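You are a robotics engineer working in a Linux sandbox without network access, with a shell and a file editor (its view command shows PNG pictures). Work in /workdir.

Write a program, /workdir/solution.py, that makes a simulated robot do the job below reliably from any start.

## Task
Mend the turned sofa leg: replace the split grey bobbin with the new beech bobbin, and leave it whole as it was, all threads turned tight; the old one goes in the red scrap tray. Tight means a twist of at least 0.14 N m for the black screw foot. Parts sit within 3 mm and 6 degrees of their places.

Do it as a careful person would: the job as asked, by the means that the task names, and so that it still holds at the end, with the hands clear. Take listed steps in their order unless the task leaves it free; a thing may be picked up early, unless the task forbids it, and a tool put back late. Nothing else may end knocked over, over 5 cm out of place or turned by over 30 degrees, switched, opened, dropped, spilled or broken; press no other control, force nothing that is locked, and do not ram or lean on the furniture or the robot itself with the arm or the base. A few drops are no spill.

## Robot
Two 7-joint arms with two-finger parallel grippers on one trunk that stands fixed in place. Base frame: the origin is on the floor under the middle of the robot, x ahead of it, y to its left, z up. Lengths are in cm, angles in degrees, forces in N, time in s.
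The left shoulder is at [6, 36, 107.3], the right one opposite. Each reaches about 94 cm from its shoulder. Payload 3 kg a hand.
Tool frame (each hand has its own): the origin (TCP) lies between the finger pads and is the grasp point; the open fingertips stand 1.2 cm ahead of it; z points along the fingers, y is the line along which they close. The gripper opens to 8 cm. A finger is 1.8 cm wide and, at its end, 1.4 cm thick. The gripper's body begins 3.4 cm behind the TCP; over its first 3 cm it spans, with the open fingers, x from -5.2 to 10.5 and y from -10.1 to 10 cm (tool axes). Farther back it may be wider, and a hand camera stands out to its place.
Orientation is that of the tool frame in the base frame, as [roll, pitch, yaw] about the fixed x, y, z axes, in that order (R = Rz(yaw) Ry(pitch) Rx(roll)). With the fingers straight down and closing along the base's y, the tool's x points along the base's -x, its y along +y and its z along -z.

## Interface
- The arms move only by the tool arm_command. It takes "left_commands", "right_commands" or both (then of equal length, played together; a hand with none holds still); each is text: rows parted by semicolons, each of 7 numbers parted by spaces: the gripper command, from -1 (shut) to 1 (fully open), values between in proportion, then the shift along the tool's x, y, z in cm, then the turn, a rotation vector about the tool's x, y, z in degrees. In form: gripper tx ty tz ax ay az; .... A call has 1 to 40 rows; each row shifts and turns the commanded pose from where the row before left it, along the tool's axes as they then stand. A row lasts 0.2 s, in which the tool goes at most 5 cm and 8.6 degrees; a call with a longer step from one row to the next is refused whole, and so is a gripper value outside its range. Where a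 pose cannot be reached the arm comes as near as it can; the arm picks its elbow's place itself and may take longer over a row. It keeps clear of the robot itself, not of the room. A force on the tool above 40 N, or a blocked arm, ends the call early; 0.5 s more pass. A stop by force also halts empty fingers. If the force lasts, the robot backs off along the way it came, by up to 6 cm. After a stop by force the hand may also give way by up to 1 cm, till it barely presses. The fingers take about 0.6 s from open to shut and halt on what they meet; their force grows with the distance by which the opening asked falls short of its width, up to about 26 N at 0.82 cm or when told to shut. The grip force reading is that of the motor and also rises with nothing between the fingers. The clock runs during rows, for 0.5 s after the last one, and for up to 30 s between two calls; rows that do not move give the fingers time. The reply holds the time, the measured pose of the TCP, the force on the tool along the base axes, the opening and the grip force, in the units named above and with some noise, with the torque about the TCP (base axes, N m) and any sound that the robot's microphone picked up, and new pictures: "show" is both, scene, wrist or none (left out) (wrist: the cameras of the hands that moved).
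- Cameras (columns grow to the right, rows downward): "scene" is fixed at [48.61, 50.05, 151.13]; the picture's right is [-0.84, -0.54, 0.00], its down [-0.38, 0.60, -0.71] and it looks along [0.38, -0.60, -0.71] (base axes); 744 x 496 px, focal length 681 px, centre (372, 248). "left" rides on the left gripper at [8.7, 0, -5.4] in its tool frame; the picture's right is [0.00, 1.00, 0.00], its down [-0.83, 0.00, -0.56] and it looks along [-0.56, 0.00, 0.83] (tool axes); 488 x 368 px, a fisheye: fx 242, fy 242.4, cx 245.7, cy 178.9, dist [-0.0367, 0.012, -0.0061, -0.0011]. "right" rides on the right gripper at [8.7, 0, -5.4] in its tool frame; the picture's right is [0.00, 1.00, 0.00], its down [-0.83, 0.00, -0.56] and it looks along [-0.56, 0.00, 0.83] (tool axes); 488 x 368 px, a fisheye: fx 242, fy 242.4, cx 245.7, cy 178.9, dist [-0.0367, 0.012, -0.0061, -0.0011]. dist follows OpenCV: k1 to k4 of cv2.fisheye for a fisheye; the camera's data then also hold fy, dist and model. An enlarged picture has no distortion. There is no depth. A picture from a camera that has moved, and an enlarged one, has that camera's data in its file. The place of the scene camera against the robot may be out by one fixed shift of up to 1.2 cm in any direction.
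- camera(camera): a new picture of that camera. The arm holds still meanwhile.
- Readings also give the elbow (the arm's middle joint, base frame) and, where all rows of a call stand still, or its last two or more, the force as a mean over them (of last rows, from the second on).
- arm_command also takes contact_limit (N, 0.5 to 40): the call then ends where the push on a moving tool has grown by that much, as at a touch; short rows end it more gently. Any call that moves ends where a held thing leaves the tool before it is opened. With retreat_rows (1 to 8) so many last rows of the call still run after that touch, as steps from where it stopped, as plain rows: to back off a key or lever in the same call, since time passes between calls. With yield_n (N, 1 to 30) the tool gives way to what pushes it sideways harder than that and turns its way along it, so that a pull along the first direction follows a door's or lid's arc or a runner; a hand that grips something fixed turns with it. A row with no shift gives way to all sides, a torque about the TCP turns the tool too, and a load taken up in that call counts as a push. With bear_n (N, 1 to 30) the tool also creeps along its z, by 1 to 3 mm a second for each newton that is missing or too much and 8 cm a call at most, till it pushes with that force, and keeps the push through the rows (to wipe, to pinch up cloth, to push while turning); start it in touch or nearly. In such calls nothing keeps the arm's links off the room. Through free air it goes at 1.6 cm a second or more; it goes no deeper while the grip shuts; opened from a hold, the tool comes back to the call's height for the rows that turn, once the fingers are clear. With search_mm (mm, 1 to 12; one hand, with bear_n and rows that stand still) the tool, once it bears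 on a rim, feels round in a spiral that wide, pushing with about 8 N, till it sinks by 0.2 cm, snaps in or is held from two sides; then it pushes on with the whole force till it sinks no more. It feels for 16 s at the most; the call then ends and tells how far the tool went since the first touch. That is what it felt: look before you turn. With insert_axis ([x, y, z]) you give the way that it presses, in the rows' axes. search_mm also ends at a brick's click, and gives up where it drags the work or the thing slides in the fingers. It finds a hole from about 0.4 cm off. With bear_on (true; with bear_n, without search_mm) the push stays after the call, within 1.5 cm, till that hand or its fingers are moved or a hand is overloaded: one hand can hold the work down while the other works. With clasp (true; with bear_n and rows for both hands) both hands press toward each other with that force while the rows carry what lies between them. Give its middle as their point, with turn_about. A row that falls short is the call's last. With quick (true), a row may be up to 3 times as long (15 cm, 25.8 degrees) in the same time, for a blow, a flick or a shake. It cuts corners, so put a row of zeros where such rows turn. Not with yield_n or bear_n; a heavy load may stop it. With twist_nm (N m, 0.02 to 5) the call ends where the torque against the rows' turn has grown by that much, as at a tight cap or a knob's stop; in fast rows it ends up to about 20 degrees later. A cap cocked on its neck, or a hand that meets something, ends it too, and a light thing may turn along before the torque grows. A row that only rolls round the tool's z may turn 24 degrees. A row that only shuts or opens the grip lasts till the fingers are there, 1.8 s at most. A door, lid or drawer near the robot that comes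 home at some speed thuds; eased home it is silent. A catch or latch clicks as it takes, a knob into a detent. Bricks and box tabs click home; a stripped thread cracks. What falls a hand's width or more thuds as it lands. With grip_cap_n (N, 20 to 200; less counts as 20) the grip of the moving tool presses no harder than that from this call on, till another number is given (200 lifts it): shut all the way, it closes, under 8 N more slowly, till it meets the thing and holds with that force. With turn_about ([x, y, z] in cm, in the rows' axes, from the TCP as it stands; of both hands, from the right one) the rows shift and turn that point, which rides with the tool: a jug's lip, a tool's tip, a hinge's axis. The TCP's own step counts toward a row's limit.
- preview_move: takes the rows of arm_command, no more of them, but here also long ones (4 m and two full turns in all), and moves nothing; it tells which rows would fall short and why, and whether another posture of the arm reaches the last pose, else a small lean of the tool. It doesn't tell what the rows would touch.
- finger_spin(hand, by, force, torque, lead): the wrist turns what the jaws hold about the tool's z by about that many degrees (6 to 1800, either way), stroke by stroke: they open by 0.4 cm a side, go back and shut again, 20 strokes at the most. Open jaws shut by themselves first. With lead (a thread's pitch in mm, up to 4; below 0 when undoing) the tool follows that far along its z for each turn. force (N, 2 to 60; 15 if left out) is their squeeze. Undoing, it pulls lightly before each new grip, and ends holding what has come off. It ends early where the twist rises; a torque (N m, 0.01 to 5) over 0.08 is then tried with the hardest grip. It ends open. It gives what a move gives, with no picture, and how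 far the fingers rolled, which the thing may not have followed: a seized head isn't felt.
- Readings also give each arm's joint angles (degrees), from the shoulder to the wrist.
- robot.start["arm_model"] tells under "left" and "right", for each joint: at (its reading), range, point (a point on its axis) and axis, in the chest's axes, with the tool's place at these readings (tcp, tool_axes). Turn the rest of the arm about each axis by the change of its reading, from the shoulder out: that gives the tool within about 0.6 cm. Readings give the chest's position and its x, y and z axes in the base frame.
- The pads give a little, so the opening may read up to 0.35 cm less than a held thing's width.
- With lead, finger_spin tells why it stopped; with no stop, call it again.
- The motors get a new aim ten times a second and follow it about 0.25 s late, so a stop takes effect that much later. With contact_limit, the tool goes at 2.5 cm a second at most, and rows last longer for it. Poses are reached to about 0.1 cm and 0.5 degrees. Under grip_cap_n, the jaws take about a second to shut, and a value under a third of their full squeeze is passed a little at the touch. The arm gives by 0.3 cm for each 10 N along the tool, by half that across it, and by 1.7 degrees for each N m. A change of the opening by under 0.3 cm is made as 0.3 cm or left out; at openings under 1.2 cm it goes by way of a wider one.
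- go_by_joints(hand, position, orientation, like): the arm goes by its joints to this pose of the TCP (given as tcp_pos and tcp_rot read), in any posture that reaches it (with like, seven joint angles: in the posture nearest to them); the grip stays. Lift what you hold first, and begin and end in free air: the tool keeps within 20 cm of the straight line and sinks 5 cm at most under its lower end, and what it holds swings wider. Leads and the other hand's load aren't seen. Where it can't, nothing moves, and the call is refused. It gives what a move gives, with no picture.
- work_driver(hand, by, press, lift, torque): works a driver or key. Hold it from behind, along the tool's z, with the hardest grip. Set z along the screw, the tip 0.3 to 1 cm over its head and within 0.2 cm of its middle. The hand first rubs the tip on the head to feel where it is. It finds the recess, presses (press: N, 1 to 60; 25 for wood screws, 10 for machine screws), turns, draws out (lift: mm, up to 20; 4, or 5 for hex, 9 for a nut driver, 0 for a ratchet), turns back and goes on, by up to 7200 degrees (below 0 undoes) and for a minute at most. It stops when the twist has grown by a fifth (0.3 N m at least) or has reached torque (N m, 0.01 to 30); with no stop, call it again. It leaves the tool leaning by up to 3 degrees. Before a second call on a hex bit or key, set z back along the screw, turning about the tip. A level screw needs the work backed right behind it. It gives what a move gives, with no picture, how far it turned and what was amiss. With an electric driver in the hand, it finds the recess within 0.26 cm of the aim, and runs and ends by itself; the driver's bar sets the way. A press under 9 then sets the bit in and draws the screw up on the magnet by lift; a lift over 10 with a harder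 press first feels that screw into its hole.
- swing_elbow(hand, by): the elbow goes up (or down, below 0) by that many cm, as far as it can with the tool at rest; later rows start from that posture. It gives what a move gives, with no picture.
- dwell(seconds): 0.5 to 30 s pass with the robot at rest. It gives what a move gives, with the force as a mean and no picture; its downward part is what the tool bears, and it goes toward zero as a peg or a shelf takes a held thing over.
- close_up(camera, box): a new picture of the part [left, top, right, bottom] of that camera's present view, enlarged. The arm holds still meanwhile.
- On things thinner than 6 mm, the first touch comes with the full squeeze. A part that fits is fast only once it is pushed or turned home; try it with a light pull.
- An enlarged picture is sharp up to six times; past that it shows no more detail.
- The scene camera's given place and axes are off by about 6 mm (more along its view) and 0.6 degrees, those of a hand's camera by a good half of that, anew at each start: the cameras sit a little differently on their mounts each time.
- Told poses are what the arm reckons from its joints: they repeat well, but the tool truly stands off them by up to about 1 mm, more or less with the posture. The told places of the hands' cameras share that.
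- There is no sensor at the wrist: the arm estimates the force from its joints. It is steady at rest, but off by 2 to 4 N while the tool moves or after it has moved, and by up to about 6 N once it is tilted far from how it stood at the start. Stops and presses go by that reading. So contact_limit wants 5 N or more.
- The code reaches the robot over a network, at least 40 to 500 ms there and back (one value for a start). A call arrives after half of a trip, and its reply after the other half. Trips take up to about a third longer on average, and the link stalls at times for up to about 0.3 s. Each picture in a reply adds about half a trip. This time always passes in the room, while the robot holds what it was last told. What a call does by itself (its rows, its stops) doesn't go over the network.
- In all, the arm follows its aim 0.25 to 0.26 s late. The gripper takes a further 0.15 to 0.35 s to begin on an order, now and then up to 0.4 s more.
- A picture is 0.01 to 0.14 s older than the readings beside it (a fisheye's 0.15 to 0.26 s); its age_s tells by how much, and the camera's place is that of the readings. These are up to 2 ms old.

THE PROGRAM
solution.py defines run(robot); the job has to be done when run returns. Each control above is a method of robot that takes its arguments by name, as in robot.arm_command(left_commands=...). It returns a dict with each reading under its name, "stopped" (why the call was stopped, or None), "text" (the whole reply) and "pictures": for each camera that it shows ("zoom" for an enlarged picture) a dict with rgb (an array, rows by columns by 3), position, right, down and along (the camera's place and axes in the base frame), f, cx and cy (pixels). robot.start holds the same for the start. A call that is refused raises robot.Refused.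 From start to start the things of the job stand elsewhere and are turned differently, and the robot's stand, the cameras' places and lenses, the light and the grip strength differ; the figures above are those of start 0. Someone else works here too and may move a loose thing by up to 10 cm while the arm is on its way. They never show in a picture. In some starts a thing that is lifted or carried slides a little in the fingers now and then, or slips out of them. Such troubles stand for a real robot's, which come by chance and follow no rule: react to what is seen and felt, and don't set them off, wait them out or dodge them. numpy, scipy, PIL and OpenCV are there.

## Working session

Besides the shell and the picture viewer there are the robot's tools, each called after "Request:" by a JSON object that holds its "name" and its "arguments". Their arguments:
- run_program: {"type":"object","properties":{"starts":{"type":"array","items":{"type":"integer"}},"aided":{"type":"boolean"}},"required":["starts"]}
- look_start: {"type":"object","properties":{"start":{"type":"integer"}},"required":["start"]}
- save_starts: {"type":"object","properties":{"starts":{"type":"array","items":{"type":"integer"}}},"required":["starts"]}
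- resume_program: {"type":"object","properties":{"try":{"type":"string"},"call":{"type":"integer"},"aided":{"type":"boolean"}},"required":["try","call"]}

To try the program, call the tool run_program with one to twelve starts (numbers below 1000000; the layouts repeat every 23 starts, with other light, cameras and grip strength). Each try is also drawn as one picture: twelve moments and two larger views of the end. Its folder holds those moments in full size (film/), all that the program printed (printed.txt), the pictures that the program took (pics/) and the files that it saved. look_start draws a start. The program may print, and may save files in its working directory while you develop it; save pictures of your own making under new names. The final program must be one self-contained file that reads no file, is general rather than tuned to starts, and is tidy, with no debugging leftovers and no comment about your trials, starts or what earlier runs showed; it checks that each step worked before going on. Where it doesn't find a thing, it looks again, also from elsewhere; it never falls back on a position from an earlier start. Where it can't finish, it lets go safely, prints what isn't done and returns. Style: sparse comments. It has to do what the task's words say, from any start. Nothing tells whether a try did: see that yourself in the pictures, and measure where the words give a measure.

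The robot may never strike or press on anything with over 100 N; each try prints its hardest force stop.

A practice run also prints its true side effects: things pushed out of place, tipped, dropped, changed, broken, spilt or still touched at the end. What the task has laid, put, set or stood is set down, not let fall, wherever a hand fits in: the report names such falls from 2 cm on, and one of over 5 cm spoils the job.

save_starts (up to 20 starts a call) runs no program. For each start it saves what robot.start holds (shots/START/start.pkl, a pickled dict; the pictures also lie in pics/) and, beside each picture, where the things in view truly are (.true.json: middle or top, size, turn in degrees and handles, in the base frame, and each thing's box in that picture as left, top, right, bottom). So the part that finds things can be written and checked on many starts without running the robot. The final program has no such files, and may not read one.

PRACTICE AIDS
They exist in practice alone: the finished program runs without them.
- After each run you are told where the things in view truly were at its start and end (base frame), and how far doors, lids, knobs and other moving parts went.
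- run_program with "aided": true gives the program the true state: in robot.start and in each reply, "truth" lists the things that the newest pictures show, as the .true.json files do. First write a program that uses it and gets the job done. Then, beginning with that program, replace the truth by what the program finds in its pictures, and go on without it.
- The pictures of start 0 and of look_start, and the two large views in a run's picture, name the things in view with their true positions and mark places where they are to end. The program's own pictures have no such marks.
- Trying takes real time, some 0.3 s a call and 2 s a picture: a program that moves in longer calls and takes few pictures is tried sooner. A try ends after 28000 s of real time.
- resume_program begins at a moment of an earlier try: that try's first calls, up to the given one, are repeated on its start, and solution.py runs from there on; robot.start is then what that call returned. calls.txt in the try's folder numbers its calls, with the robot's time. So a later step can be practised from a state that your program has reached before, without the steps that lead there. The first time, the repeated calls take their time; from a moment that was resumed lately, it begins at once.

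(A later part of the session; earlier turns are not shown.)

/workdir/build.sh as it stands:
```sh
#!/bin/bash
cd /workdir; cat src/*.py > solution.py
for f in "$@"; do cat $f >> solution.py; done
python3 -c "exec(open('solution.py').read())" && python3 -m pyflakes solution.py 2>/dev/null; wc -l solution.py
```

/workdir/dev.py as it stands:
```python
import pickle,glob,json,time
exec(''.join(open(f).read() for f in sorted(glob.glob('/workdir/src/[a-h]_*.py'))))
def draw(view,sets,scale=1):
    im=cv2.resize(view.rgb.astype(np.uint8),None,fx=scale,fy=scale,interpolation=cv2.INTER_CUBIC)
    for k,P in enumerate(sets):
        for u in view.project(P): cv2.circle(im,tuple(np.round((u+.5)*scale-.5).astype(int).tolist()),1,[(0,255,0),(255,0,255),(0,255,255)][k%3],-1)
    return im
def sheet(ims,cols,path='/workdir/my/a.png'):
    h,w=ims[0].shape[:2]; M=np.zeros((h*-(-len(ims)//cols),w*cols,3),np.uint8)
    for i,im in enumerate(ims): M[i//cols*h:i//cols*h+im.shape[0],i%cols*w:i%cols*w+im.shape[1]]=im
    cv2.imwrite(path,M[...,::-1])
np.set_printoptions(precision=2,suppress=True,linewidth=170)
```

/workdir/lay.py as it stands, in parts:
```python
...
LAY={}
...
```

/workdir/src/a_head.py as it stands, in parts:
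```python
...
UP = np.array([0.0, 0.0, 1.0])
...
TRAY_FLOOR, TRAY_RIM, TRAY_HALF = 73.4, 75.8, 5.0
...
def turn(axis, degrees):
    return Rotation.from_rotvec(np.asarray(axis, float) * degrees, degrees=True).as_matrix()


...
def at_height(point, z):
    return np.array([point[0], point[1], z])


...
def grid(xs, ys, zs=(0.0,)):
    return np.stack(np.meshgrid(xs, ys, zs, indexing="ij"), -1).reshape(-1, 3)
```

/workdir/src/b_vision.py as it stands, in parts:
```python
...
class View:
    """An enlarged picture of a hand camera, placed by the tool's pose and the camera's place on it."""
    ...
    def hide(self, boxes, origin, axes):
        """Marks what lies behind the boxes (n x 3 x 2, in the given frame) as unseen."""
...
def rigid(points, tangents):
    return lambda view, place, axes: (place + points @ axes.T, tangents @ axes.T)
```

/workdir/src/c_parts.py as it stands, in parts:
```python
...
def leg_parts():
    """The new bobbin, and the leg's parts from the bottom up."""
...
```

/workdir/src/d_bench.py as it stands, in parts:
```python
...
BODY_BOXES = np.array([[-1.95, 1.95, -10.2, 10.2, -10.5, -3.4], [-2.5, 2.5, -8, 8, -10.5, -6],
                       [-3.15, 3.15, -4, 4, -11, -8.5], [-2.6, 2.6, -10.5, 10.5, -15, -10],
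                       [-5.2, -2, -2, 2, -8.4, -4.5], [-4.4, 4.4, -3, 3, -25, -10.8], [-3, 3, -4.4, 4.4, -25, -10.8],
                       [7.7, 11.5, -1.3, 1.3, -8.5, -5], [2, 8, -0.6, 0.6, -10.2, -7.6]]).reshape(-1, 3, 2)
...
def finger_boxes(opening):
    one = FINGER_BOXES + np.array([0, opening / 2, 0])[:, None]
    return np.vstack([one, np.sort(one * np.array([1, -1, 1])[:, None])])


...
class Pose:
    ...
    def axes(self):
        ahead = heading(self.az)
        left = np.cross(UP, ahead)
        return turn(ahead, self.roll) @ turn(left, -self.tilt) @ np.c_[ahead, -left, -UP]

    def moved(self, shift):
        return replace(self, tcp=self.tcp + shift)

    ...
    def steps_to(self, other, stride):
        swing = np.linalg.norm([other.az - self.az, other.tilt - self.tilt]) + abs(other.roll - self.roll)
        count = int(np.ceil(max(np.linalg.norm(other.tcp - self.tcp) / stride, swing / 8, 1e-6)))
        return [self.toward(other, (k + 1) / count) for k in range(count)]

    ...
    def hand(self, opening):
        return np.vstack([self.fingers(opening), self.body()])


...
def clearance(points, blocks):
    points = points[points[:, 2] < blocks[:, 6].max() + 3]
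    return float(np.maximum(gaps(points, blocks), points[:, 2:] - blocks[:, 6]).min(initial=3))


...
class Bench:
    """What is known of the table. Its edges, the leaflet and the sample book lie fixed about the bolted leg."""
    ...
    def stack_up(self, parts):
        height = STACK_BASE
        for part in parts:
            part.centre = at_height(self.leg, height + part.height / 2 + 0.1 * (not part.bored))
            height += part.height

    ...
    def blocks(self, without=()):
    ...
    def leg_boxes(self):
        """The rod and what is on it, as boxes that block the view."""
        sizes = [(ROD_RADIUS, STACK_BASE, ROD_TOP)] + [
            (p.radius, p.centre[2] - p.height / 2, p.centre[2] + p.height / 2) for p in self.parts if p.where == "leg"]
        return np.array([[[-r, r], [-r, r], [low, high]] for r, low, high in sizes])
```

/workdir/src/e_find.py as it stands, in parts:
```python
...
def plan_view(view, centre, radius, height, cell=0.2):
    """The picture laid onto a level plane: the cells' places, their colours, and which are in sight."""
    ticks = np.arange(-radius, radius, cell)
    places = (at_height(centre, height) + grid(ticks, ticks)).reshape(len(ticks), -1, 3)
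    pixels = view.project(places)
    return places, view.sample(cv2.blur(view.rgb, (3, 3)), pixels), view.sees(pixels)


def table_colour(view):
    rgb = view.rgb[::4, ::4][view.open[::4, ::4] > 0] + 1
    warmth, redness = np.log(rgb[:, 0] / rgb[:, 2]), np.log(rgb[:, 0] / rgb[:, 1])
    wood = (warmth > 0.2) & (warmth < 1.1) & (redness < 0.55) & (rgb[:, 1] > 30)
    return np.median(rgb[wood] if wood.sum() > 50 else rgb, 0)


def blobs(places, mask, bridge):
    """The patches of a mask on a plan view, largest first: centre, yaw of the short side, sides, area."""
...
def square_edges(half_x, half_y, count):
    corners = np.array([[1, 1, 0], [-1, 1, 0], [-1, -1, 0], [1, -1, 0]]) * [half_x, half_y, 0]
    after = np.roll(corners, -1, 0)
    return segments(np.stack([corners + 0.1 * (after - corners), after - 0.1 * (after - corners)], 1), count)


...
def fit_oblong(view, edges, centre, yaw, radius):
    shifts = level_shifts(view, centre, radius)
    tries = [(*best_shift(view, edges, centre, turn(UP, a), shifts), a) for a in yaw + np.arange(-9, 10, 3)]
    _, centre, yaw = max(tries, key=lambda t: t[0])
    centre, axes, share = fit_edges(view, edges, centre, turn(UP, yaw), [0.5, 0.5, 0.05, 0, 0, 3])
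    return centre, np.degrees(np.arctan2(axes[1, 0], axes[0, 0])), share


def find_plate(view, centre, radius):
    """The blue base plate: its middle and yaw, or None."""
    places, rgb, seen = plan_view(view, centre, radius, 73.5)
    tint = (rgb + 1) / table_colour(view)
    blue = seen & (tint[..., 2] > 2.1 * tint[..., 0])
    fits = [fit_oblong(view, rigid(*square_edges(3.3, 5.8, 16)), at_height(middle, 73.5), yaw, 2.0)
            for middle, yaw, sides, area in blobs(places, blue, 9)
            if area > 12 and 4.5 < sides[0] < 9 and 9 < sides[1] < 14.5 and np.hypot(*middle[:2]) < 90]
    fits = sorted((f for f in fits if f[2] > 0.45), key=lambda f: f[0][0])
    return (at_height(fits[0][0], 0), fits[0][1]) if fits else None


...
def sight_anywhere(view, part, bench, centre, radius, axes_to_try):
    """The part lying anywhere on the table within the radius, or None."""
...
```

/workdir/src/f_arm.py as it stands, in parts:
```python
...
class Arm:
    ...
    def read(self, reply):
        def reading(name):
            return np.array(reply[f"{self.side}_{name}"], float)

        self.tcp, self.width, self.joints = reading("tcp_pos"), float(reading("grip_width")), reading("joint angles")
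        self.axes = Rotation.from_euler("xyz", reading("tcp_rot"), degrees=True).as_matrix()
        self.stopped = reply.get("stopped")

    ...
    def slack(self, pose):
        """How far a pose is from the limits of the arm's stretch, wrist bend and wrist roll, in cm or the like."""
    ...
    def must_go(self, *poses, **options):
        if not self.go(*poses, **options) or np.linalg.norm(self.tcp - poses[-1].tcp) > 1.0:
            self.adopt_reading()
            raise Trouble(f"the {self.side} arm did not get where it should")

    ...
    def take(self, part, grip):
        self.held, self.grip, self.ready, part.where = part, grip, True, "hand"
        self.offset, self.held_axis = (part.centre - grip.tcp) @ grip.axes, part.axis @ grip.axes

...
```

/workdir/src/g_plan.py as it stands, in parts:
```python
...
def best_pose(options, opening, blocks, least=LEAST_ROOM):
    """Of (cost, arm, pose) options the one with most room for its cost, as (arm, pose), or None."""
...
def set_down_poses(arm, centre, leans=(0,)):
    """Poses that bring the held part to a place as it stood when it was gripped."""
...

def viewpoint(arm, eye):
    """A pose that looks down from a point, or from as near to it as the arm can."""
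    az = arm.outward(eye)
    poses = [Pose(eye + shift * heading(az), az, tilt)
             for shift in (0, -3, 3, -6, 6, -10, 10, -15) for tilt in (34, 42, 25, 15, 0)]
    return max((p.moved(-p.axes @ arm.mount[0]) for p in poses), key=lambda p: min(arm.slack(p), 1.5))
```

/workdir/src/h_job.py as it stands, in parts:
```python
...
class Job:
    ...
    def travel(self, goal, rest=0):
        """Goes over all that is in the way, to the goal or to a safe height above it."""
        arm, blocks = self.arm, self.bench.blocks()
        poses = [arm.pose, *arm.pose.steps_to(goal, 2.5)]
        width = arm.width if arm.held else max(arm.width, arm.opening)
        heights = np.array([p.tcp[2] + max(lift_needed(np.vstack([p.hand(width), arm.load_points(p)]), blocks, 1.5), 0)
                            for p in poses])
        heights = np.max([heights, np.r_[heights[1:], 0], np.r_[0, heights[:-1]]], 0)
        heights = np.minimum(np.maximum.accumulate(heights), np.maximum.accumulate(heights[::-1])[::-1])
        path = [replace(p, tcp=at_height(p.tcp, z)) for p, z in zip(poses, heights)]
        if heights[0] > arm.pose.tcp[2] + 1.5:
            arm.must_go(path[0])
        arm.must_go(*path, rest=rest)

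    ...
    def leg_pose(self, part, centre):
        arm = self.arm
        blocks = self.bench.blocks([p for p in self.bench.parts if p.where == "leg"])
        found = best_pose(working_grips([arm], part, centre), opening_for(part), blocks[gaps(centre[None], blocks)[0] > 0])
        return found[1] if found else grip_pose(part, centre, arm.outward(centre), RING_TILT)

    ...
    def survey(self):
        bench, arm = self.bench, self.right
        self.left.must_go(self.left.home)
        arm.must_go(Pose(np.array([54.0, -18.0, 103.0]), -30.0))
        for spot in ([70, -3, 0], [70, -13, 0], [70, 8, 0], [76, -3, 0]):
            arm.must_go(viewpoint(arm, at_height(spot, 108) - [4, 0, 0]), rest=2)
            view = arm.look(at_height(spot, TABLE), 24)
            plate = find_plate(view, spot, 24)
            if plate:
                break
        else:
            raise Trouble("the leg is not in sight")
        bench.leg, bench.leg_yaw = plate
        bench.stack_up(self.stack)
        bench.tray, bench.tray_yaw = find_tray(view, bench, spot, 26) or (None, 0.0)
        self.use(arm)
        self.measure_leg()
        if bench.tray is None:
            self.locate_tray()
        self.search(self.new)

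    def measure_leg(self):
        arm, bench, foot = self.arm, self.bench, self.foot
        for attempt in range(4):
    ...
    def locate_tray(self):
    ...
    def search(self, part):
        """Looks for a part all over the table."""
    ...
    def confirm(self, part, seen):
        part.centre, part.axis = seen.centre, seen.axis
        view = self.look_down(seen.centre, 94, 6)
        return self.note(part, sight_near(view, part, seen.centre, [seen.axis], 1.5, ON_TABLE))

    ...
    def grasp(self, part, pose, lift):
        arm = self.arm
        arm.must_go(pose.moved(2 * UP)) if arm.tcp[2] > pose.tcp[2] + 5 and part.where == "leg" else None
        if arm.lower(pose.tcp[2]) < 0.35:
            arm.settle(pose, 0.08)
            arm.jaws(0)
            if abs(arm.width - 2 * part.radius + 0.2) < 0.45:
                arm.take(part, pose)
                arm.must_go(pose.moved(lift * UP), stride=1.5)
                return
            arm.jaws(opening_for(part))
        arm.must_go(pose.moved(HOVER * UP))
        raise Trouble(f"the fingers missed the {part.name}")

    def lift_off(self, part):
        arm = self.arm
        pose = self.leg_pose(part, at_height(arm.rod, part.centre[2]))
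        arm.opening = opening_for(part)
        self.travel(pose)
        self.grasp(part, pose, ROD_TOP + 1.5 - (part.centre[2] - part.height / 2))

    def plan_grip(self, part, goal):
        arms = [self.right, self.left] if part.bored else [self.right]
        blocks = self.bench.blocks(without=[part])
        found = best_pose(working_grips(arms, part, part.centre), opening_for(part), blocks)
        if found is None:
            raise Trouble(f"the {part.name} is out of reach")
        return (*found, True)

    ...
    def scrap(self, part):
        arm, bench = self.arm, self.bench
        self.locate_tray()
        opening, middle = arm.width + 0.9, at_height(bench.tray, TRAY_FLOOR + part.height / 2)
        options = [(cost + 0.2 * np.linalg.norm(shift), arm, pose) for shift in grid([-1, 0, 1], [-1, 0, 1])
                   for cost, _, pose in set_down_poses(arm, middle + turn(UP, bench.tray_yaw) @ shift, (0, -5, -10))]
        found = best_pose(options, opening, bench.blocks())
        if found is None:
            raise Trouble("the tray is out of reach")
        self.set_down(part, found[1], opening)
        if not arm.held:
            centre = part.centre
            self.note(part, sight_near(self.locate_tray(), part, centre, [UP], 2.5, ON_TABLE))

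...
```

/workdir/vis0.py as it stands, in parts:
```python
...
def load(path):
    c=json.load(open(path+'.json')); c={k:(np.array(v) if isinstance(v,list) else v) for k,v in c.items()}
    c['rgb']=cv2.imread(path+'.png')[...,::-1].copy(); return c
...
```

```bash
cd /workdir && cut -c1-190 runs/014_start1/dev.txt | head -120; head -30 runs/014_start1/calls.txt | cut -c1-200
```

```text
   0.0 survey right call 0
  10.1   view 1 survey call 4
  10.1     find_plate None
  12.3   view 2 survey call 6
  12.3     find_plate (array([76.5 ,  1.35,  0.  ]), np.float64(-0.29010941523143785))
  12.3     find_tray (array([ 71.11, -11.46,   0.  ]), np.float64(160.2184621460763))
  16.9   view 3 survey/use/calibrate call 8
  16.9     camera_mount (array([ 8.72,  0.01, -5.81]), 0.97)
  20.3   view 4 survey/measure_leg call 11
  20.3     sight_near foot [76.51  1.43 84.02] ax[0. 0. 1.] share 0.76 mis 0.19 err [ 0.01 -0.07 -0.08] tilt 0 0.5s
  25.0   view 5 survey/measure_leg call 14
  25.0     sight_near foot [76.48  1.45 84.01] ax[0. 0. 1.] share 0.78 mis 0.17 err [-0.02 -0.05 -0.09] tilt 0 0.4s
  25.0 search new bobbin right call 14
  27.5   view 6 survey/search/look_down/look call 16
  27.5     sight_anywhere new bobbin [67.31 11.48 74.43] ax[ 0.03 -0.01  1.  ] share 0.77 mis 0.09 err [ 0.11 -0.02  0.23] tilt 0 2.0s
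  32.5   view 7 survey/search/confirm/look_down/look call 18
  32.5     sight_near new bobbin [67.24 11.44 74.32] ax[ 0. -0.  1.] share 0.76 mis 0.04 err [ 0.04 -0.06  0.12] tilt 0 0.5s
  32.5 unscrew right call 18
  38.5 TROUBLE in unscrew the right arm did not get where it should
  38.5 unscrew right call 19
  39.7 TROUBLE in unscrew the right arm did not get where it should
  39.7 unscrew right call 20
  40.9 TROUBLE in unscrew the right arm did not get where it should
  40.9 unscrew right call 21
  42.0 TROUBLE in unscrew the right arm did not get where it should
  42.0 unscrew right call 22
  43.2 TROUBLE in unscrew the right arm did not get where it should
  43.2 unscrew right call 23
  44.5 TROUBLE in unscrew the right arm did not get where it should
  44.5 unscrew right call 24
  45.9 TROUBLE in unscrew the right arm did not get where it should
  45.9 unscrew right call 25
  58.5 comes_free right call 30
  60.7    -> False w 3.1 [76.55  1.44 84.7 ]
  69.6 comes_free right call 35
  71.9    -> False w 3.1 [76.53  1.43 84.72]
  82.0 comes_free right call 41
  84.2    -> False w 3.1 [76.55  1.45 84.97]
  94.1 comes_free right call 46
  96.3    -> False w 3.08 [76.6   1.49 84.95]
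 106.7 comes_free right call 52
 108.9    -> False w 3.06 [76.55  1.45 84.95]
 119.2 comes_free right call 58
 121.4    -> False w 3.08 [76.56  1.46 85.15]
 132.3 comes_free right call 65
 134.6    -> False w 3.01 [76.54  1.44 85.33]
 144.3 comes_free right call 71
 145.6    -> True w 3.04 [76.51  1.45 85.67]
 147.1 park foot right call 73
 147.1 set_down foot [66.48  1.95 74.4 ] az32 t0 r0  right call 73
 155.3    -> 0.0 w 4.44 [66.45  1.97 78.55]
 155.3   view 8 bring/park/look call 78
 155.3     sight_near foot [66.48  2.01 74.01] ax[0.01 0.01 1.  ] share 0.89 mis 0.41 err [ 0.08 -0.09  0.11] tilt 0 0.3s
 155.3 lift_off ferrule right call 78
 158.2 grasp ferrule [76.4  1.4 83.8] az28 t40 r0  right call 79
 163.1    -> None w 2.46 [76.36  1.44 87.24]
 163.1 park ferrule right call 82
 163.1 set_down ferrule [61.89 -4.08 74.7 ] az18 t40 r0  right call 82
 171.3    -> 0.0 w 3.85 [61.89 -4.07 78.81]
 171.3   view 9 bring/park/look call 87
 171.3     sight_near ferrule [62.01 -4.   73.44] ax[0.03 0.01 1.  ] share 0.90 mis 0.55 err [ 0.01 -0.   -0.06] tilt 0 0.4s
 171.3 lift_off bead right call 87
 174.7 grasp bead [76.4  1.4 82.6] az28 t40 r0  right call 88
 181.0    -> None w 3.21 [76.36  1.48 87.13]
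 181.0 park bead right call 92
 181.0 set_down bead [61.91 18.39 74.7 ] az38 t40 r0  right call 92
 190.0    -> 0.0 w 4.71 [61.93 18.37 78.69]
 190.0   view 10 bring/park/look call 97
 190.0     sight_near bead [61.99 18.49 73.65] ax[-0.   -0.01  1.  ] share 0.97 mis 0.40 err [-0.01 -0.01  0.05] tilt 0 0.6s
 190.0 lift_off baluster right call 97
 194.1 grasp baluster [76.4  1.4 80. ] az28 t40 r0  right call 98
 200.2    -> None w 3.99 [76.38  1.44 87.11]
 200.2 park baluster right call 102
 200.2 set_down baluster [58.9  3.4 74.7] az31 t40 r0  right call 102
 209.0    -> 0.0 w 5.49 [58.92  3.43 78.79]
 209.0   view 11 bring/park/look call 107
 209.0     sight_near baluster [59.05  3.44 74.3 ] ax[-0.   -0.01  1.  ] share 0.97 mis 0.49 err [ 0.05 -0.06  0.  ] tilt 0 0.6s
 209.0 lift_off collar right call 107
 213.0 grasp collar [76.4  1.4 79. ] az28 t40 r0  right call 108
 219.4    -> None w 4.11 [76.37  1.47 87.22]
 219.4 park collar right call 112
 219.4 set_down collar [ 60.38 -11.55  74.7 ] az0 t40 r0  right call 112
 228.0    -> 0.0 w 5.71 [ 60.37 -11.49  78.78]
 228.0   view 12 bring/park/look call 117
 228.0     sight_near collar [ 60.48 -11.48  73.48] ax[0.01 0.   1.  ] share 0.93 mis 0.21 err [-0.02  0.02 -0.02] tilt 0 0.6s
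 228.0 lift_off split bobbin right call 117
 232.4 grasp split bobbin [76.4  1.4 76.5] az28 t40 r0  right call 118
 239.1    -> None w 4.8 [76.41  1.43 87.21]
 239.1 scrap split bobbin right call 122
 242.3   view 13 bring/scrap/locate_tray/look_down/look call 124
 242.3     find_tray (array([ 70.94, -11.54,   0.  ]), np.float64(160.27865594955773))
 242.3 TROUBLE in scrap the tray is out of reach
 242.3 scrap split bobbin right call 124
 244.8   view 14 bring/scrap/locate_tray/look_down/look call 126
 244.8     find_tray (array([ 70.97, -11.57,   0.  ]), np.float64(160.39834264561316))
 244.8 TROUBLE in scrap the tray is out of reach
 244.8 scrap split bobbin right call 126
 247.4   view 15 bring/scrap/locate_tray/look_down/look call 128
 247.4     find_tray (array([ 70.96, -11.57,   0.  ]), np.float64(160.30164041609754))
 247.4 TROUBLE in scrap the tray is out of reach
 247.4 scrap split bobbin right call 128
 250.0   view 16 bring/scrap/locate_tray/look_down/look call 130
 250.0     find_tray (array([ 70.96, -11.57,   0.  ]), np.float64(160.3397087848004))
 250.0 TROUBLE in scrap the tray is out of reach
 250.0 scrap split bobbin right call 130
 252.8   view 17 bring/scrap/locate_tray/look_down/look call 132
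 252.8     find_tray (array([ 70.97, -11.57,   0.  ]), np.float64(160.39212147694852))
 252.8 TROUBLE in scrap the tray is out of reach
 252.8 scrap split bobbin right call 132
 255.2   view 18 bring/scrap/locate_tray/look_down/look call 134
 255.2     find_tray (array([ 70.97, -11.57,   0.  ]), np.float64(70.4855296850549))
 255.2 TROUBLE in scrap the tray is out of reach
 255.2 scrap split bobbin right call 134
 257.8   view 19 bring/scrap/locate_tray/look_down/look call 136
 257.8     find_tray (array([ 70.96, -11.57,   0.  ]), np.float64(160.43488102283953))
 257.8 TROUBLE in scrap the tray is out of reach
 257.8 scrap split bobbin right call 136
 260.1   view 20 bring/scrap/locate_tray/look_down/look call 138
 260.1     find_tray (array([ 70.96, -11.58,   0.  ]), np.float64(70.43471123330427))
 260.1 TROUBLE in scrap the tray is out of reach
1 2.6 s arm_command
2 7.1 s arm_command
3 10.1 s arm_command
4 10.3 s close_up
5 12.3 s arm_command
6 12.5 s close_up
7 16.9 s arm_command
8 17.1 s close_up
9 19.0 s arm_command
10 20.3 s arm_command
11 20.5 s close_up
12 22.9 s arm_command
13 25.0 s arm_command
14 25.2 s close_up
15 27.5 s arm_command
16 27.6 s close_up
17 32.5 s arm_command
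18 32.7 s close_up
19 38.5 s arm_command
20 39.7 s arm_command
21 40.9 s arm_command
22 42.0 s arm_command
23 43.2 s arm_command
24 44.5 s arm_command
25 45.9 s arm_command
26 50.1 s arm_command
27 52.2 s arm_command
28 53.4 s arm_command
29 55.2 s arm_command
30 58.5 s arm_command
```

```bash
cd /workdir && cat >> dev.py <<'EOF'
def loadv(path, hide=True):
    d=pickle.load(open(path,'rb')); v=View(d['pic'],d['tcp'],d['mount'])
    new,stack=leg_parts(); b=Bench([new,*stack]); b.leg,b.leg_yaw,b.tray,b.tray_yaw=d['leg'],d['leg_yaw'],d['tray'],d['tray_yaw']
    for p,(n,w,c,a) in zip(b.parts,d['parts']): p.where,p.centre,p.axis=w,c,a
    if hide and 'calibrate' not in d['who']: v.hide(np.vstack([finger_boxes(d['width']),BODY_BOXES[:1]]),v.tcp,v.tool)
    if hide and d['who'][-1]=='look': v.hide(b.leg_boxes(),b.leg,np.eye(3))
    return d,v,b
def shaded(v):
    return (v.rgb*(0.6+0.4*v.open[...,None])+(1-v.open[...,None])*[0,40,0]).astype(np.uint8)
EOF
cat > t7.py <<'EOF'
from dev import *
ims=[]
for n in (1,2):
    d,v,b=loadv('runs/014_start1/v%03d.pkl'%n); ims.append(shaded(v)); print(v.rgb.shape, table_colour(v))
    places, rgb, seen = plan_view(v, d['centre'], 24, 73.5)
    tint = (rgb + 1) / table_colour(v)
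    blue = seen & (tint[..., 2] > 2.1 * tint[..., 0])
    print(blobs(places,blue,9)[:3])
    for middle,yaw,sides,area in blobs(places,blue,9)[:1]: print(fit_oblong(v, rigid(*square_edges(3.3, 5.8, 16)), at_height(middle, 73.5), yaw, 2.0))
sheet(ims,2)
EOF
python3 t7.py
```

```text
(488, 488, 3) [138. 116.  85.]
[(array([92.3, -9.3,  0. ]), 180.0, [3.0, 12.199999809265137], np.float64(20.520000000000586)), (array([76.6, -2.6,  0. ]), 90.0, [3.1999998092651367, 6.400001525878906], np.float64(15.640000000000445)), (array([76.1,  4.2,  0. ]), 180.0, [5.400001525878906, 5.599999904632568], np.float64(13.280000000000378))]
(array([93.93, -8.69, 73.5 ]), np.float64(179.6937800126434), 0.609375)
(488, 488, 3) [137. 116.  85.]
[(array([76.6,  1.2,  0. ]), 0.0, [6.40000057220459, 11.19999885559082], np.float64(25.880000000000738)), (array([92.4, -8.4,  0. ]), 180.0, [2.8000030517578125, 12.0], np.float64(19.440000000000552)), (array([92.4, 10.1,  0. ]), 180.0, [1.1999969482421875, 1.4000005722045898], np.float64(1.440000000000041))]
(array([76.5 ,  1.35, 73.5 ]), np.float64(-0.29010941523143785), 0.5625)
```

View /workdir/my/a.png

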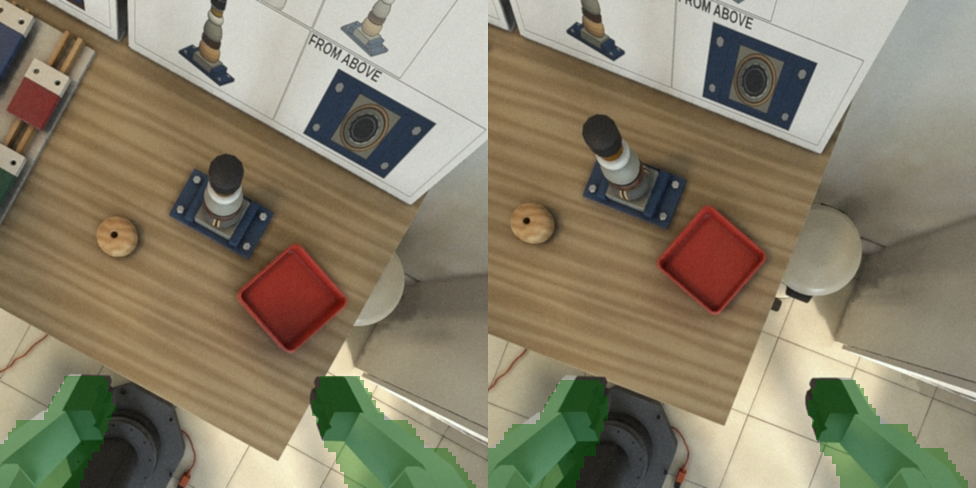

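```bash
cd /workdir && cat > ed.py <<'EOF'
def sub(path, old, new):
    path='/workdir/src/'+path
    s=open(path).read(); assert s.count(old)==1,(path,old,s.count(old)); open(path,'w').write(s.replace(old,new))
EOF
python3 - <<'EOF'
from ed import sub
sub('e_find.py','blobs(places, blue, 9)','blobs(places, blue, 25)')
sub('g_plan.py','def viewpoint(arm, eye):','''def route(arm, goal):
    """Poses from where the hand is to the goal; it swings round where it has the reach for that."""
    start = arm.pose
    outward = [replace(p, az=arm.outward(p.tcp), roll=0.0) for p in (start, goal)]
    routes = []
    for stops in ([], outward[1:], outward[:1], outward):
        stops = [start, *stops, goal]
        routes.append([start] + [p for a, b in zip(stops, stops[1:]) for p in a.steps_to(b, 2.5)])
    return max(routes, key=lambda poses: min(0.3, *map(arm.slack, poses)))


def viewpoint(arm, eye):''')
sub('h_job.py','poses = [arm.pose, *arm.pose.steps_to(goal, 2.5)]','poses = route(arm, goal)')
sub('h_job.py','''        arm.must_go(pose.moved(2 * UP)) if arm.tcp[2] > pose.tcp[2] + 5 and part.where == "leg" else None
''','')
sub('h_job.py','''            self.locate_tray()
        self.search(self.new)
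''','''            self.locate_tray()
        seen = sight_anywhere(view, self.new, bench, spot, 24, [UP])
        if not (seen and self.confirm(self.new, seen)):
            self.search(self.new)
''')
sub('h_job.py','''        opening, middle = arm.width + 0.9, at_height(bench.tray, TRAY_FLOOR + part.height / 2)
        options = [(cost + 0.2 * np.linalg.norm(shift), arm, pose) for shift in grid([-1, 0, 1], [-1, 0, 1])
''','''        opening, middle = arm.width + 0.7, at_height(bench.tray, TRAY_FLOOR + part.height / 2)
        options = [(cost + 0.2 * np.linalg.norm(shift), arm, pose)
                   for shift in grid([-0.8, 0, 0.8], [-0.8, 0, 0.8], [0, 0.3, 0.6, 1.0])
''')
sub('h_job.py','''(cost + 0.2 * np.linalg.norm(shift), arm, pose)''','''(cost + np.abs(shift) @ [0.1, 0.1, 0.8], arm, pose)''')
sub('h_job.py','''        pose = self.leg_pose(part, at_height(arm.rod, part.centre[2]))
''','''        pose = self.leg_pose(part, at_height(arm.rod, part.centre[2])).moved(0.4 * UP * (part is self.old))
''')
EOF
./build.sh devhook.py
cat > t8.py <<'EOF'
from dev import *
from lay import LAY
class R: start=pickle.load(open('shots/0/start.pkl','rb'))
for s,L in LAY.items():
    j=Job(R); b=j.bench; b.leg=np.r_[L['leg'],0]; b.tray=np.r_[L['tray'],0]; b.tray_yaw=L['yaw']; b.stack_up(j.stack)
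    for p in j.stack: p.where='hand'
    j.new.centre=np.r_[L['bob'],74.25]
    arm=j.right; arm.rod=b.leg; part=j.old
    arm.take(part,j.leg_pose(part,part.centre).moved(.4*UP))
    t0=time.time()
    opening, middle = 5.5, at_height(b.tray, TRAY_FLOOR + part.height / 2)
    options = [(cost + np.abs(shift) @ [0.1, 0.1, 0.8], arm, pose)
                   for shift in grid([-0.8, 0, 0.8], [-0.8, 0, 0.8], [0, 0.3, 0.6, 1.0])
                   for cost, _, pose in set_down_poses(arm, middle + turn(UP, b.tray_yaw) @ shift, (0, -5, -10))]
    f=best_pose(options,opening,b.blocks()); p=f and f[1]
    print(s, f and ('tray az%.0f t%.0f'%(p.az-arm.outward(p.tcp),p.tilt), p.tcp+p.axes@arm.offset-middle, round(clearance(p.hand(opening),b.blocks()),2), round(arm.slack(p),1)),'%.1fs'%(time.time()-t0),end=' | ')
    try:
        a,p,_=j.plan_grip(j.new,'leg'); print(a.side,'sw%.0f'%(p.az-a.outward(p.tcp)),round(clearance(p.hand(6.3),b.blocks([j.new])),2),round(a.slack(p),1))
    except Trouble as e: print(e)
EOF
python3 t8.py
```

```text
1291 solution.py
0 ('tray az-12 t40', array([0., 0., 1.]), 0.49, np.float64(5.5)) 1.1s | right sw-0 3.0 1.7
1 ('tray az6 t40', array([0. , 0. , 0.6]), 0.35, np.float64(2.8)) 0.9s | right sw0 2.5 4.8
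2 ('tray az-6 t40', array([0., 0., 1.]), 0.49, np.float64(4.4)) 1.1s | the new bobbin is out of reach
3 ('tray az12 t40', array([0., 0., 1.]), 0.51, np.float64(0.9)) 0.9s | left sw24 1.31 7.0
4 ('tray az-18 t40', array([0., 0., 1.]), 0.47, np.float64(7.4)) 0.9s | right sw-12 3.0 1.4
5 ('tray az-12 t40', array([0., 0., 1.]), 0.49, np.float64(0.8)) 1.0s | right sw-48 1.5 9.0
6 ('tray az-0 t40', array([0. , 0. , 0.6]), 0.32, np.float64(4.8)) 0.9s | left sw-0 1.05 4.8
7 ('tray az0 t40', array([0., 0., 1.]), 0.43, np.float64(4.8)) 0.8s | right sw0 1.14 4.8
8 ('tray az-12 t40', array([0., 0., 1.]), 0.45, np.float64(4.3)) 0.6s | left sw0 1.05 4.8
9 ('tray az6 t40', array([0., 0., 1.]), 0.51, np.float64(2.8)) 0.6s | left sw6 0.32 6.3
10 ('tray az-36 t40', array([0. , 0. , 0.6]), 0.34, np.float64(7.6)) 0.6s | left sw24 1.25 7.8
11 ('tray az-54 t40', array([0. , 0. , 0.6]), 0.36, np.float64(11.9)) 0.6s | right sw0 1.49 4.8
12 ('tray az12 t40', array([0. , 0. , 0.6]), 0.33, np.float64(1.0)) 0.6s | right sw0 3.0 4.0
13 ('tray az-18 t40', array([0., 0., 1.]), 0.47, np.float64(4.7)) 0.8s | right sw-12 3.0 1.4
14 ('tray az0 t40', array([0., 0., 1.]), 0.45, np.float64(4.8)) 0.6s | right sw0 2.34 4.8
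15 ('tray az12 t40', array([0., 0., 1.]), 0.51, np.float64(0.9)) 0.7s | left sw54 1.32 9.9
16 ('tray az-18 t40', array([0., 0., 1.]), 0.49, np.float64(7.3)) 0.6s | the new bobbin is out of reach
17 ('tray az-18 t40', array([0., 0., 1.]), 0.48, np.float64(7.4)) 1.0s | right sw0 2.36 2.4
18 ('tray az12 t40', array([0., 0., 1.]), 0.51, np.float64(0.8)) 0.9s | right sw-12 1.25 4.8
19 ('tray az-12 t40', array([0., 0., 1.]), 0.46, np.float64(4.5)) 0.9s | right sw0 1.25 2.4
20 ('tray az-24 t40', array([0. , 0. , 0.6]), 0.33, np.float64(6.1)) 0.7s | right sw0 2.38 4.7
21 ('tray az12 t40', array([0., 0., 1.]), 0.49, np.float64(1.0)) 0.7s | the new bobbin is out of reach
22 ('tray az-66 t40', array([0. , 0. , 0.6]), 0.38, np.float64(6.9)) 1.0s | left sw-6 1.05 2.9
```

```bash
cd /workdir && python3 - <<'EOF'
from ed import sub
sub('h_job.py','[0.1, 0.1, 0.8]','[0.1, 0.1, 2.0]')
sub('h_job.py','found = best_pose(options, opening, bench.blocks())','found = best_pose(options, opening, bench.blocks(), 0.1)')
EOF
./build.sh devhook.py
```

```text
1291 solution.py
```

Request:
{"name": "run_program", "arguments": {"starts": [1,6], "aided": true}}

```text
start 1: the program ran to its end; ended at 521 s after 265 calls; force stops 0; side effects: none; picture: runs/015_start1/film.png
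truly, at the start (base frame, cm): new beech bobbin middle [67.2, 11.5, 74.2], turned -21.0 degrees; dark leg collar middle [76.5, 1.5, 77.8], turned -90.0 degrees; grey leg baluster middle [76.5, 1.5, 79.6], turned -90.0 degrees; white leg bead middle [76.5, 1.5, 81.5], turned -90.0 degrees; brass leg ferrule middle [76.5, 1.5, 82.6], turned -90.0 degrees; black screw foot middle [76.5, 1.5, 84.1], turned -90.0 degrees; split grey bobbin middle [76.5, 1.5, 76.0], turned -90.0 degrees; scrap tray top [71.0, -11.4, 73.4], turned -109.0 degrees; green velvet swatch middle [64.0, 28.8, 74.4], turned -90.0 degrees; teal corduroy swatch middle [62.0, 36.4, 74.4], turned -90.0 degrees; ribbed card rest middle [72.0, 32.6, 73.6], turned -90.0 degrees; red canvas swatch middle [78.0, 28.8, 74.4], turned -90.0 degrees; brass post cap middle [60.0, 42.8, 73.6], turned -90.0 degrees
truly, at the end (base frame, cm): new beech bobbin middle [76.5, 1.5, 76.0], turned -32.0 degrees; dark leg collar middle [76.5, 1.5, 77.8], turned -89.0 degrees; grey leg baluster middle [76.5, 1.5, 79.6], turned -89.0 degrees; white leg bead middle [76.5, 1.5, 81.5], turned -96.0 degrees; brass leg ferrule middle [76.5, 1.5, 82.6], turned -90.0 degrees; black screw foot middle [76.5, 1.5, 84.1], turned 72.0 degrees; split grey bobbin middle [70.9, -11.7, 74.6], turned -91.0 degrees; scrap tray top [71.0, -11.4, 73.4], turned -109.0 degrees; teal corduroy swatch middle [62.0, 36.4, 74.4], turned -90.0 degrees; brass post cap middle [60.0, 42.8, 73.6], turned -90.0 degrees; brass post cap middle [60.0, 47.6, 73.6], turned -90.0 degrees; green velvet swatch middle [64.0, 28.8, 74.4], turned -90.0 degrees; pink linen swatch middle [63.3, 54.0, 74.4], turned -90.0 degrees; ribbed card rest middle [72.0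, 32.6, 73.6], turned -90.0 degrees; sample book back board middle [74.2, 45.2, 76.0], turned -90.0 degrees
The leg is mended.
clock 520.9

start 6: the program ran to its end; ended at 338 s after 191 calls; force stops 0; side effects: none; picture: runs/015_start6/film.png
truly, at the start (base frame, cm): new beech bobbin middle [81.9, 18.1, 74.2], turned -26.0 degrees; dark leg collar middle [76.5, 1.5, 77.8], turned -90.0 degrees; grey leg baluster middle [76.5, 1.5, 79.6], turned -90.0 degrees; white leg bead middle [76.5, 1.5, 81.5], turned -90.0 degrees; brass leg ferrule middle [76.5, 1.5, 82.6], turned -90.0 degrees; black screw foot middle [76.5, 1.5, 84.1], turned -90.0 degrees; split grey bobbin middle [76.5, 1.5, 76.0], turned -90.0 degrees; scrap tray top [79.2, -11.6, 73.4], turned -118.0 degrees; green velvet swatch middle [64.0, 28.8, 74.4], turned -90.0 degrees; teal corduroy swatch middle [62.0, 36.4, 74.4], turned -90.0 degrees; brass post cap middle [60.0, 42.8, 73.6], turned -90.0 degrees; ribbed card rest middle [72.0, 32.6, 73.6], turned -90.0 degrees; red canvas swatch middle [78.0, 28.8, 74.4], turned -90.0 degrees; brass post cap middle [60.0, 47.6, 73.6], turned -90.0 degrees; blue twill swatch middle [78.2, 36.4, 74.4], turned -90.0 degrees; sample book back board middle [74.2, 45.2, 76.0], turned -90.0 degrees
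truly, at the end (base frame, cm): new beech bobbin middle [76.5, 1.5, 76.0], turned -39.0 degrees; dark leg collar middle [60.6, -2.5, 73.5], turned -86.0 degrees; grey leg baluster middle [69.6, 17.0, 74.3], turned -84.0 degrees; white leg bead middle [68.0, 9.5, 73.6], turned -88.0 degrees; brass leg ferrule middle [68.0, -5.5, 73.5], turned -92.0 degrees; black screw foot middle [66.5, 2.0, 73.9], turned 66.0 degrees; split grey bobbin middle [79.3, -11.5, 74.6], turned -76.0 degrees; scrap tray top [79.2, -11.6, 73.4], turned -118.0 degrees; teal corduroy swatch middle [62.0, 36.4, 74.4], turned -90.0 degrees; brass post cap middle [60.0, 42.8, 73.6], turned -90.0 degrees; brass post cap middle [60.0, 47.6, 73.6], turned -90.0 degrees; green velvet swatch middle [64.0, 28.8, 74.4], turned -90.0 degrees; pink linen swatch middle [63.3, 54.0, 74.4], turned -90.0 degrees; ribbed card rest middle [72.0, 32.6, 73.6], turned -90.0 degrees; sample book back board middle [74.2, 45.2, 76.0], turned -90.0 degrees
While trying to put on the collar: the right arm did not get where it should
While trying to put on the collar: the right arm did not get where it should
While trying to put on the collar: the right arm did not get where it should
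While trying to put on the collar: the right arm did not get where it should
While trying to put on the collar: the right arm did not get where it should
While trying to put on the collar: the right arm did not get where it should
While trying to put on the collar: the right arm did not get where it should
While trying to put on the collar: the right arm did not get where it should
Not done: put on the collar; put on the baluster; put on the bead; put on the ferrule; put on the foot; turn the foot tight
clock 337.9
```

```bash
cd /workdir && grep -v "view " runs/015_start1/dev.txt | awk '$1>225' | cut -c1-150 | head -90; echo; grep -v "view " runs/015_start6/dev.txt | awk '$1>240' | cut -c1-150 | head -40; tail -12 runs/015_start1/calls.txt
```

```text
 233.8    -> None w 4.79 [76.31  1.14 87.55]
 233.8 scrap split bobbin right call 111
 237.0     find_tray (array([ 70.94, -11.57,   0.  ]), np.float64(160.26545484654145))
 237.0 set_down split bobbin [ 70.92 -11.58  75.5 ] az27 t35 r0  right call 113
 245.9    -> 0.0 w 5.49 [ 70.78 -11.87  79.64]
 249.4     find_tray (array([ 70.97, -11.58,   0.  ]), np.float64(70.23633503855264))
 249.4     sight_near split bobbin [ 70.93 -11.82  74.61] ax[0. 0. 1.] share 0.76 mis 0.43 err [ 0.03 -0.12  0.01] tilt 0 0.1s
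 249.4 pick_up new bobbin  right call 120
 255.1     sight_near new bobbin [67.24 11.46 74.31] ax[ 0. -0.  1.] share 0.99 mis 0.11 err [ 0.04 -0.04  0.11] tilt 0 0.9s
 257.2 grasp new bobbin [67.16 11.4  74.7 ] az38 t40 r0  right call 124
 264.7    -> None w 4.83 [67.11 11.11 78.72]
 264.7 thread new bobbin right call 129
 268.6     find_rod_tip [76.5   1.39  0.  ]
 268.6     sight_in_hand new bobbin [73.6  -0.34 86.01] ax[0.01 0.01 1.  ] share 0.93 mis 0.32 err [-0.   -0.04  0.11] tilt 0 0.7s
 275.2     sight_in_hand new bobbin [76.48  1.37 84.45] ax[-0.01  0.    1.  ] share 0.88 mis 0.21 err [-0.02 -0.03  0.05] tilt 0 0.7s
 280.6    call 138 arm_command stopped: stopped in row 17 (right hand): the force on the t [76.39, 1.33, 76.52]
 283.6     sight_near new bobbin [76.45  1.41 76.1 ] ax[0. 0. 1.] share 0.85 mis 0.31 err [-0.05 -0.09  0.1 ] tilt 0 0.0s
 283.6 pick_up collar  right call 141
 288.6     sight_near collar [ 58.96 -11.62  73.46] ax[0.01 0.   1.  ] share 0.91 mis 0.20 err [-0.04 -0.02 -0.04] tilt 0 0.8s
 290.6 grasp collar [ 58.86 -11.62  74.7 ] az1 t40 r0  right call 145
 295.8    -> None w 4.21 [ 58.77 -11.66  79.04]
 295.8 thread collar right call 148
 299.9     find_rod_tip [76.5   1.38  0.  ]
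 299.9     sight_in_hand collar [73.56 -0.12 85.38] ax[0.01 0.   1.  ] share 0.90 mis 0.47 err [-0.04 -0.12 -0.02] tilt 0 0.5s
 308.6     sight_in_hand collar [76.51  1.35 83.71] ax[0.01 0.01 1.  ] share 0.92 mis 0.22 err [ 0.01 -0.05  0.01] tilt 0 0.6s
 315.5     sight_near collar [76.5   1.39 77.81] ax[0. 0. 1.] share 0.83 mis 0.39 err [ 0.   -0.11  0.01] tilt 0 0.0s
 315.5 pick_up baluster  right call 162
 319.8     sight_near baluster [58.95  3.39 74.31] ax[-0. -0.  1.] share 0.99 mis 0.46 err [ 0.05 -0.01  0.01] tilt 0 1.0s
 322.1 grasp baluster [58.86  3.34 74.7 ] az31 t40 r0  right call 166
 328.4    -> None w 3.99 [58.83  3.34 79.01]
 328.4 thread baluster right call 170
 332.0     find_rod_tip [76.52  1.38  0.  ]
 332.0     sight_in_hand baluster [73.54 -0.23 86.26] ax[-0.01 -0.01  1.  ] share 0.91 mis 0.50 err [ 0.04 -0.13 -0.04] tilt 1 0.7s
 338.6     sight_in_hand baluster [76.53  1.34 84.5 ] ax[-0.01 -0.01  1.  ] share 0.96 mis 0.65 err [ 0.03 -0.06 -0.  ] tilt 0 0.5s
 344.9     sight_near baluster [76.47  1.38 79.62] ax[0. 0. 1.] share 0.81 mis 0.29 err [-0.03 -0.12  0.02] tilt 0 0.0s
 344.9 pick_up bead  right call 182
 349.9     sight_near bead [62.01 18.39 73.63] ax[-0. -0.  1.] share 0.95 mis 0.47 err [ 0.11 -0.01  0.03] tilt 0 0.8s
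 352.0 grasp bead [61.94 18.32 74.7 ] az44 t40 r0  right call 186
 357.2    -> None w 3.23 [61.91 18.32 78.95]
 357.2 thread bead right call 189
 361.5     find_rod_tip [76.51  1.39  0.  ]
 361.5     sight_in_hand bead [73.52 -0.23 85.5 ] ax[0.01 0.   1.  ] share 0.92 mis 0.72 err [ 0.02 -0.03  0.  ] tilt 0 0.6s
 371.3     sight_in_hand bead [76.55  1.35 83.93] ax[ 0.01 -0.01  1.  ] share 0.91 mis 0.67 err [ 0.05 -0.05  0.03] tilt 0 0.5s
 376.4     sight_near bead [76.51  1.4  81.55] ax[0. 0. 1.] share 0.81 mis 0.23 err [ 0.01 -0.1   0.05] tilt 0 0.0s
 376.4 pick_up ferrule  right call 204
 381.1     sight_near ferrule [61.93 -4.1  73.48] ax[0.01 0.01 1.  ] share 0.83 mis 0.53 err [ 0.03  0.   -0.02] tilt 0 0.9s
 383.2 grasp ferrule [61.84 -4.13 74.7 ] az18 t40 r0  right call 208
 387.9    -> None w 2.44 [61.7  -4.13 78.93]
 387.9 thread ferrule right call 211
 392.9     find_rod_tip [76.5   1.42  0.  ]
 392.9     sight_in_hand ferrule [73.6  -0.17 85.32] ax[-0.01 -0.    1.  ] share 0.89 mis 0.87 err [ 0.   -0.07  0.02] tilt 0 0.6s
 400.8     sight_in_hand ferrule [76.56  1.38 83.65] ax[0. 0. 1.] share 0.89 mis 0.80 err [ 0.06 -0.02  0.05] tilt 0 0.6s
 405.9     sight_near ferrule [76.52  1.4  82.52] ax[0. 0. 1.] share 0.88 mis 0.65 err [ 0.02 -0.1  -0.08] tilt 0 0.0s
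 405.9 pick_up foot  right call 224
 410.1     sight_near foot [66.48  1.93 73.99] ax[0.01 0.01 1.  ] share 0.81 mis 0.46 err [ 0.08 -0.07  0.09] tilt 0 0.7s
 412.0 grasp foot [66.48  1.93 74.4 ] az32 t0 r0  right call 228
 416.9    -> None w 3.04 [66.44  1.92 78.62]
 416.9 screw_on right call 231
 420.6     sight_in_hand foot [76.45  1.37 87.11] ax[0.04 0.03 1.  ] share 0.91 mis 0.35 err [ 0.05 -0.03  0.01] tilt 0 0.3s
 426.5    call 238 arm_command stopped: stopped in row 6 (right hand): the force on the to [76.51, 1.4, 85.3]
 429.0    call 240 arm_command stopped: stopped in row 3 (right hand): the force on the to [76.51, 1.4, 85.3]
 433.2 comes_free right call 242
 435.4    -> False w 3.04 [76.56  1.41 85.19]
 436.7 tighten right call 245
 514.0    call 263 finger_spin stopped: the twist at the wrist rose to the torque asked fo [76.5, 1.42, 84.72]
 514.0 finish right call 263

 240.7     camera_mount (array([ 8.83,  0.15, -5.5 ]), 1.0)
 245.9     sight_near new bobbin [82.   18.1  74.32] ax[ 0. -0.  1.] share 0.89 mis 0.09 err [0.1  0.   0.12] tilt 0 1.0s
 247.8 grasp new bobbin [81.91 18.12 74.7 ] az-13 t40 r0  left call 127
 253.6    -> None w 4.83 [81.98 18.2  78.81]
 253.6 thread new bobbin left call 131
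 257.4     find_rod_tip [76.51  1.53  0.  ]
 257.4     sight_in_hand new bobbin [73.63  3.06 86.11] ax[-0.01  0.01  1.  ] share 0.86 mis 0.54 err [0.03 0.06 0.01] tilt 0 0.6s
 263.5     sight_in_hand new bobbin [76.5   1.49 84.34] ax[-0.01  0.02  1.  ] share 0.90 mis 0.45 err [-0.   -0.01  0.04] tilt 0 0.6s
 271.2     sight_near new bobbin [76.58  1.51 76.09] ax[0. 0. 1.] share 0.82 mis 0.17 err [0.08 0.01 0.09] tilt 0 0.1s
 271.2 pick_up collar  left call 143
 282.6     sight_near collar [60.49 -2.48 73.45] ax[0. 0. 1.] share 0.96 mis 0.17 err [-0.01  0.02 -0.05] tilt 0 1.0s
 284.6 grasp collar [60.39 -2.51 74.7 ] az20 t40 r0  right call 148
 291.4    -> None w 4.13 [60.39 -2.56 78.91]
 291.4 thread collar right call 153
 294.9     find_rod_tip [76.56  1.55  0.  ]
 294.9     sight_in_hand collar [73.58 -0.07 85.3 ] ax[ 0. -0.  1.] share 0.89 mis 0.58 err [-0.02  0.03 -0.  ] tilt 0 0.5s
 296.5 TROUBLE in thread the right arm did not get where it should
 296.5 thread collar right call 157
 298.6     find_rod_tip [76.48  1.53  0.  ]
 298.6     sight_in_hand collar [73.64 -0.01 85.31] ax[-0.01 -0.01  1.  ] share 0.90 mis 0.61 err [-0.06 -0.01  0.01] tilt 0 0.7s
 300.5 TROUBLE in thread the right arm did not get where it should
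 300.5 thread collar right call 161
 302.7     find_rod_tip [76.49  1.52  0.  ]
 302.7     sight_in_hand collar [73.5   0.04 85.25] ax[-0.   -0.01  1.  ] share 0.89 mis 0.60 err [-0.    0.04 -0.05] tilt 0 0.6s
 304.4 TROUBLE in thread the right arm did not get where it should
 304.4 thread collar right call 165
 306.6     find_rod_tip [76.49  1.49  0.  ]
 306.6     sight_in_hand collar [73.54 -0.04 85.33] ax[ 0.   -0.01  1.  ] share 0.87 mis 0.61 err [-0.06 -0.04  0.03] tilt 0 0.5s
 308.2 TROUBLE in thread the right arm did not get where it should
 308.2 thread collar right call 169
 310.4     find_rod_tip [76.56  1.55  0.  ]
 310.4     sight_in_hand collar [73.55 -0.04 85.35] ax[-0.   -0.01  1.  ] share 0.88 mis 0.48 err [ 0.05  0.06 -0.05] tilt 0 0.5s
 312.0 TROUBLE in thread the right arm did not get where it should
 312.0 thread collar right call 173
 314.4     find_rod_tip [76.55  1.57  0.  ]
 314.4     sight_in_hand collar [73.69  0.05 85.39] ax[-0.   -0.01  1.  ] share 0.91 mis 0.53 err [-0.01  0.05 -0.01] tilt 0 0.5s
 316.0 TROUBLE in thread the right arm did not get where it should
 316.0 thread collar right call 177
 318.2     find_rod_tip [76.49  1.53  0.  ]
 318.2     sight_in_hand collar [73.63  0.05 85.4 ] ax[-0.   -0.01  1.  ] share 0.87 mis 0.51 err [ 0.03  0.05 -0.  ] tilt 0 0.6s
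254 472.1 s arm_command
255 476.0 s arm_command
256 477.8 s arm_command
257 482.2 s arm_command
258 486.2 s arm_command
259 488.0 s arm_command
260 489.1 s arm_command
261 493.0 s arm_command
262 496.3 s arm_command
263 514.0 s finger_spin
264 515.1 s arm_command
265 520.9 s arm_command
```

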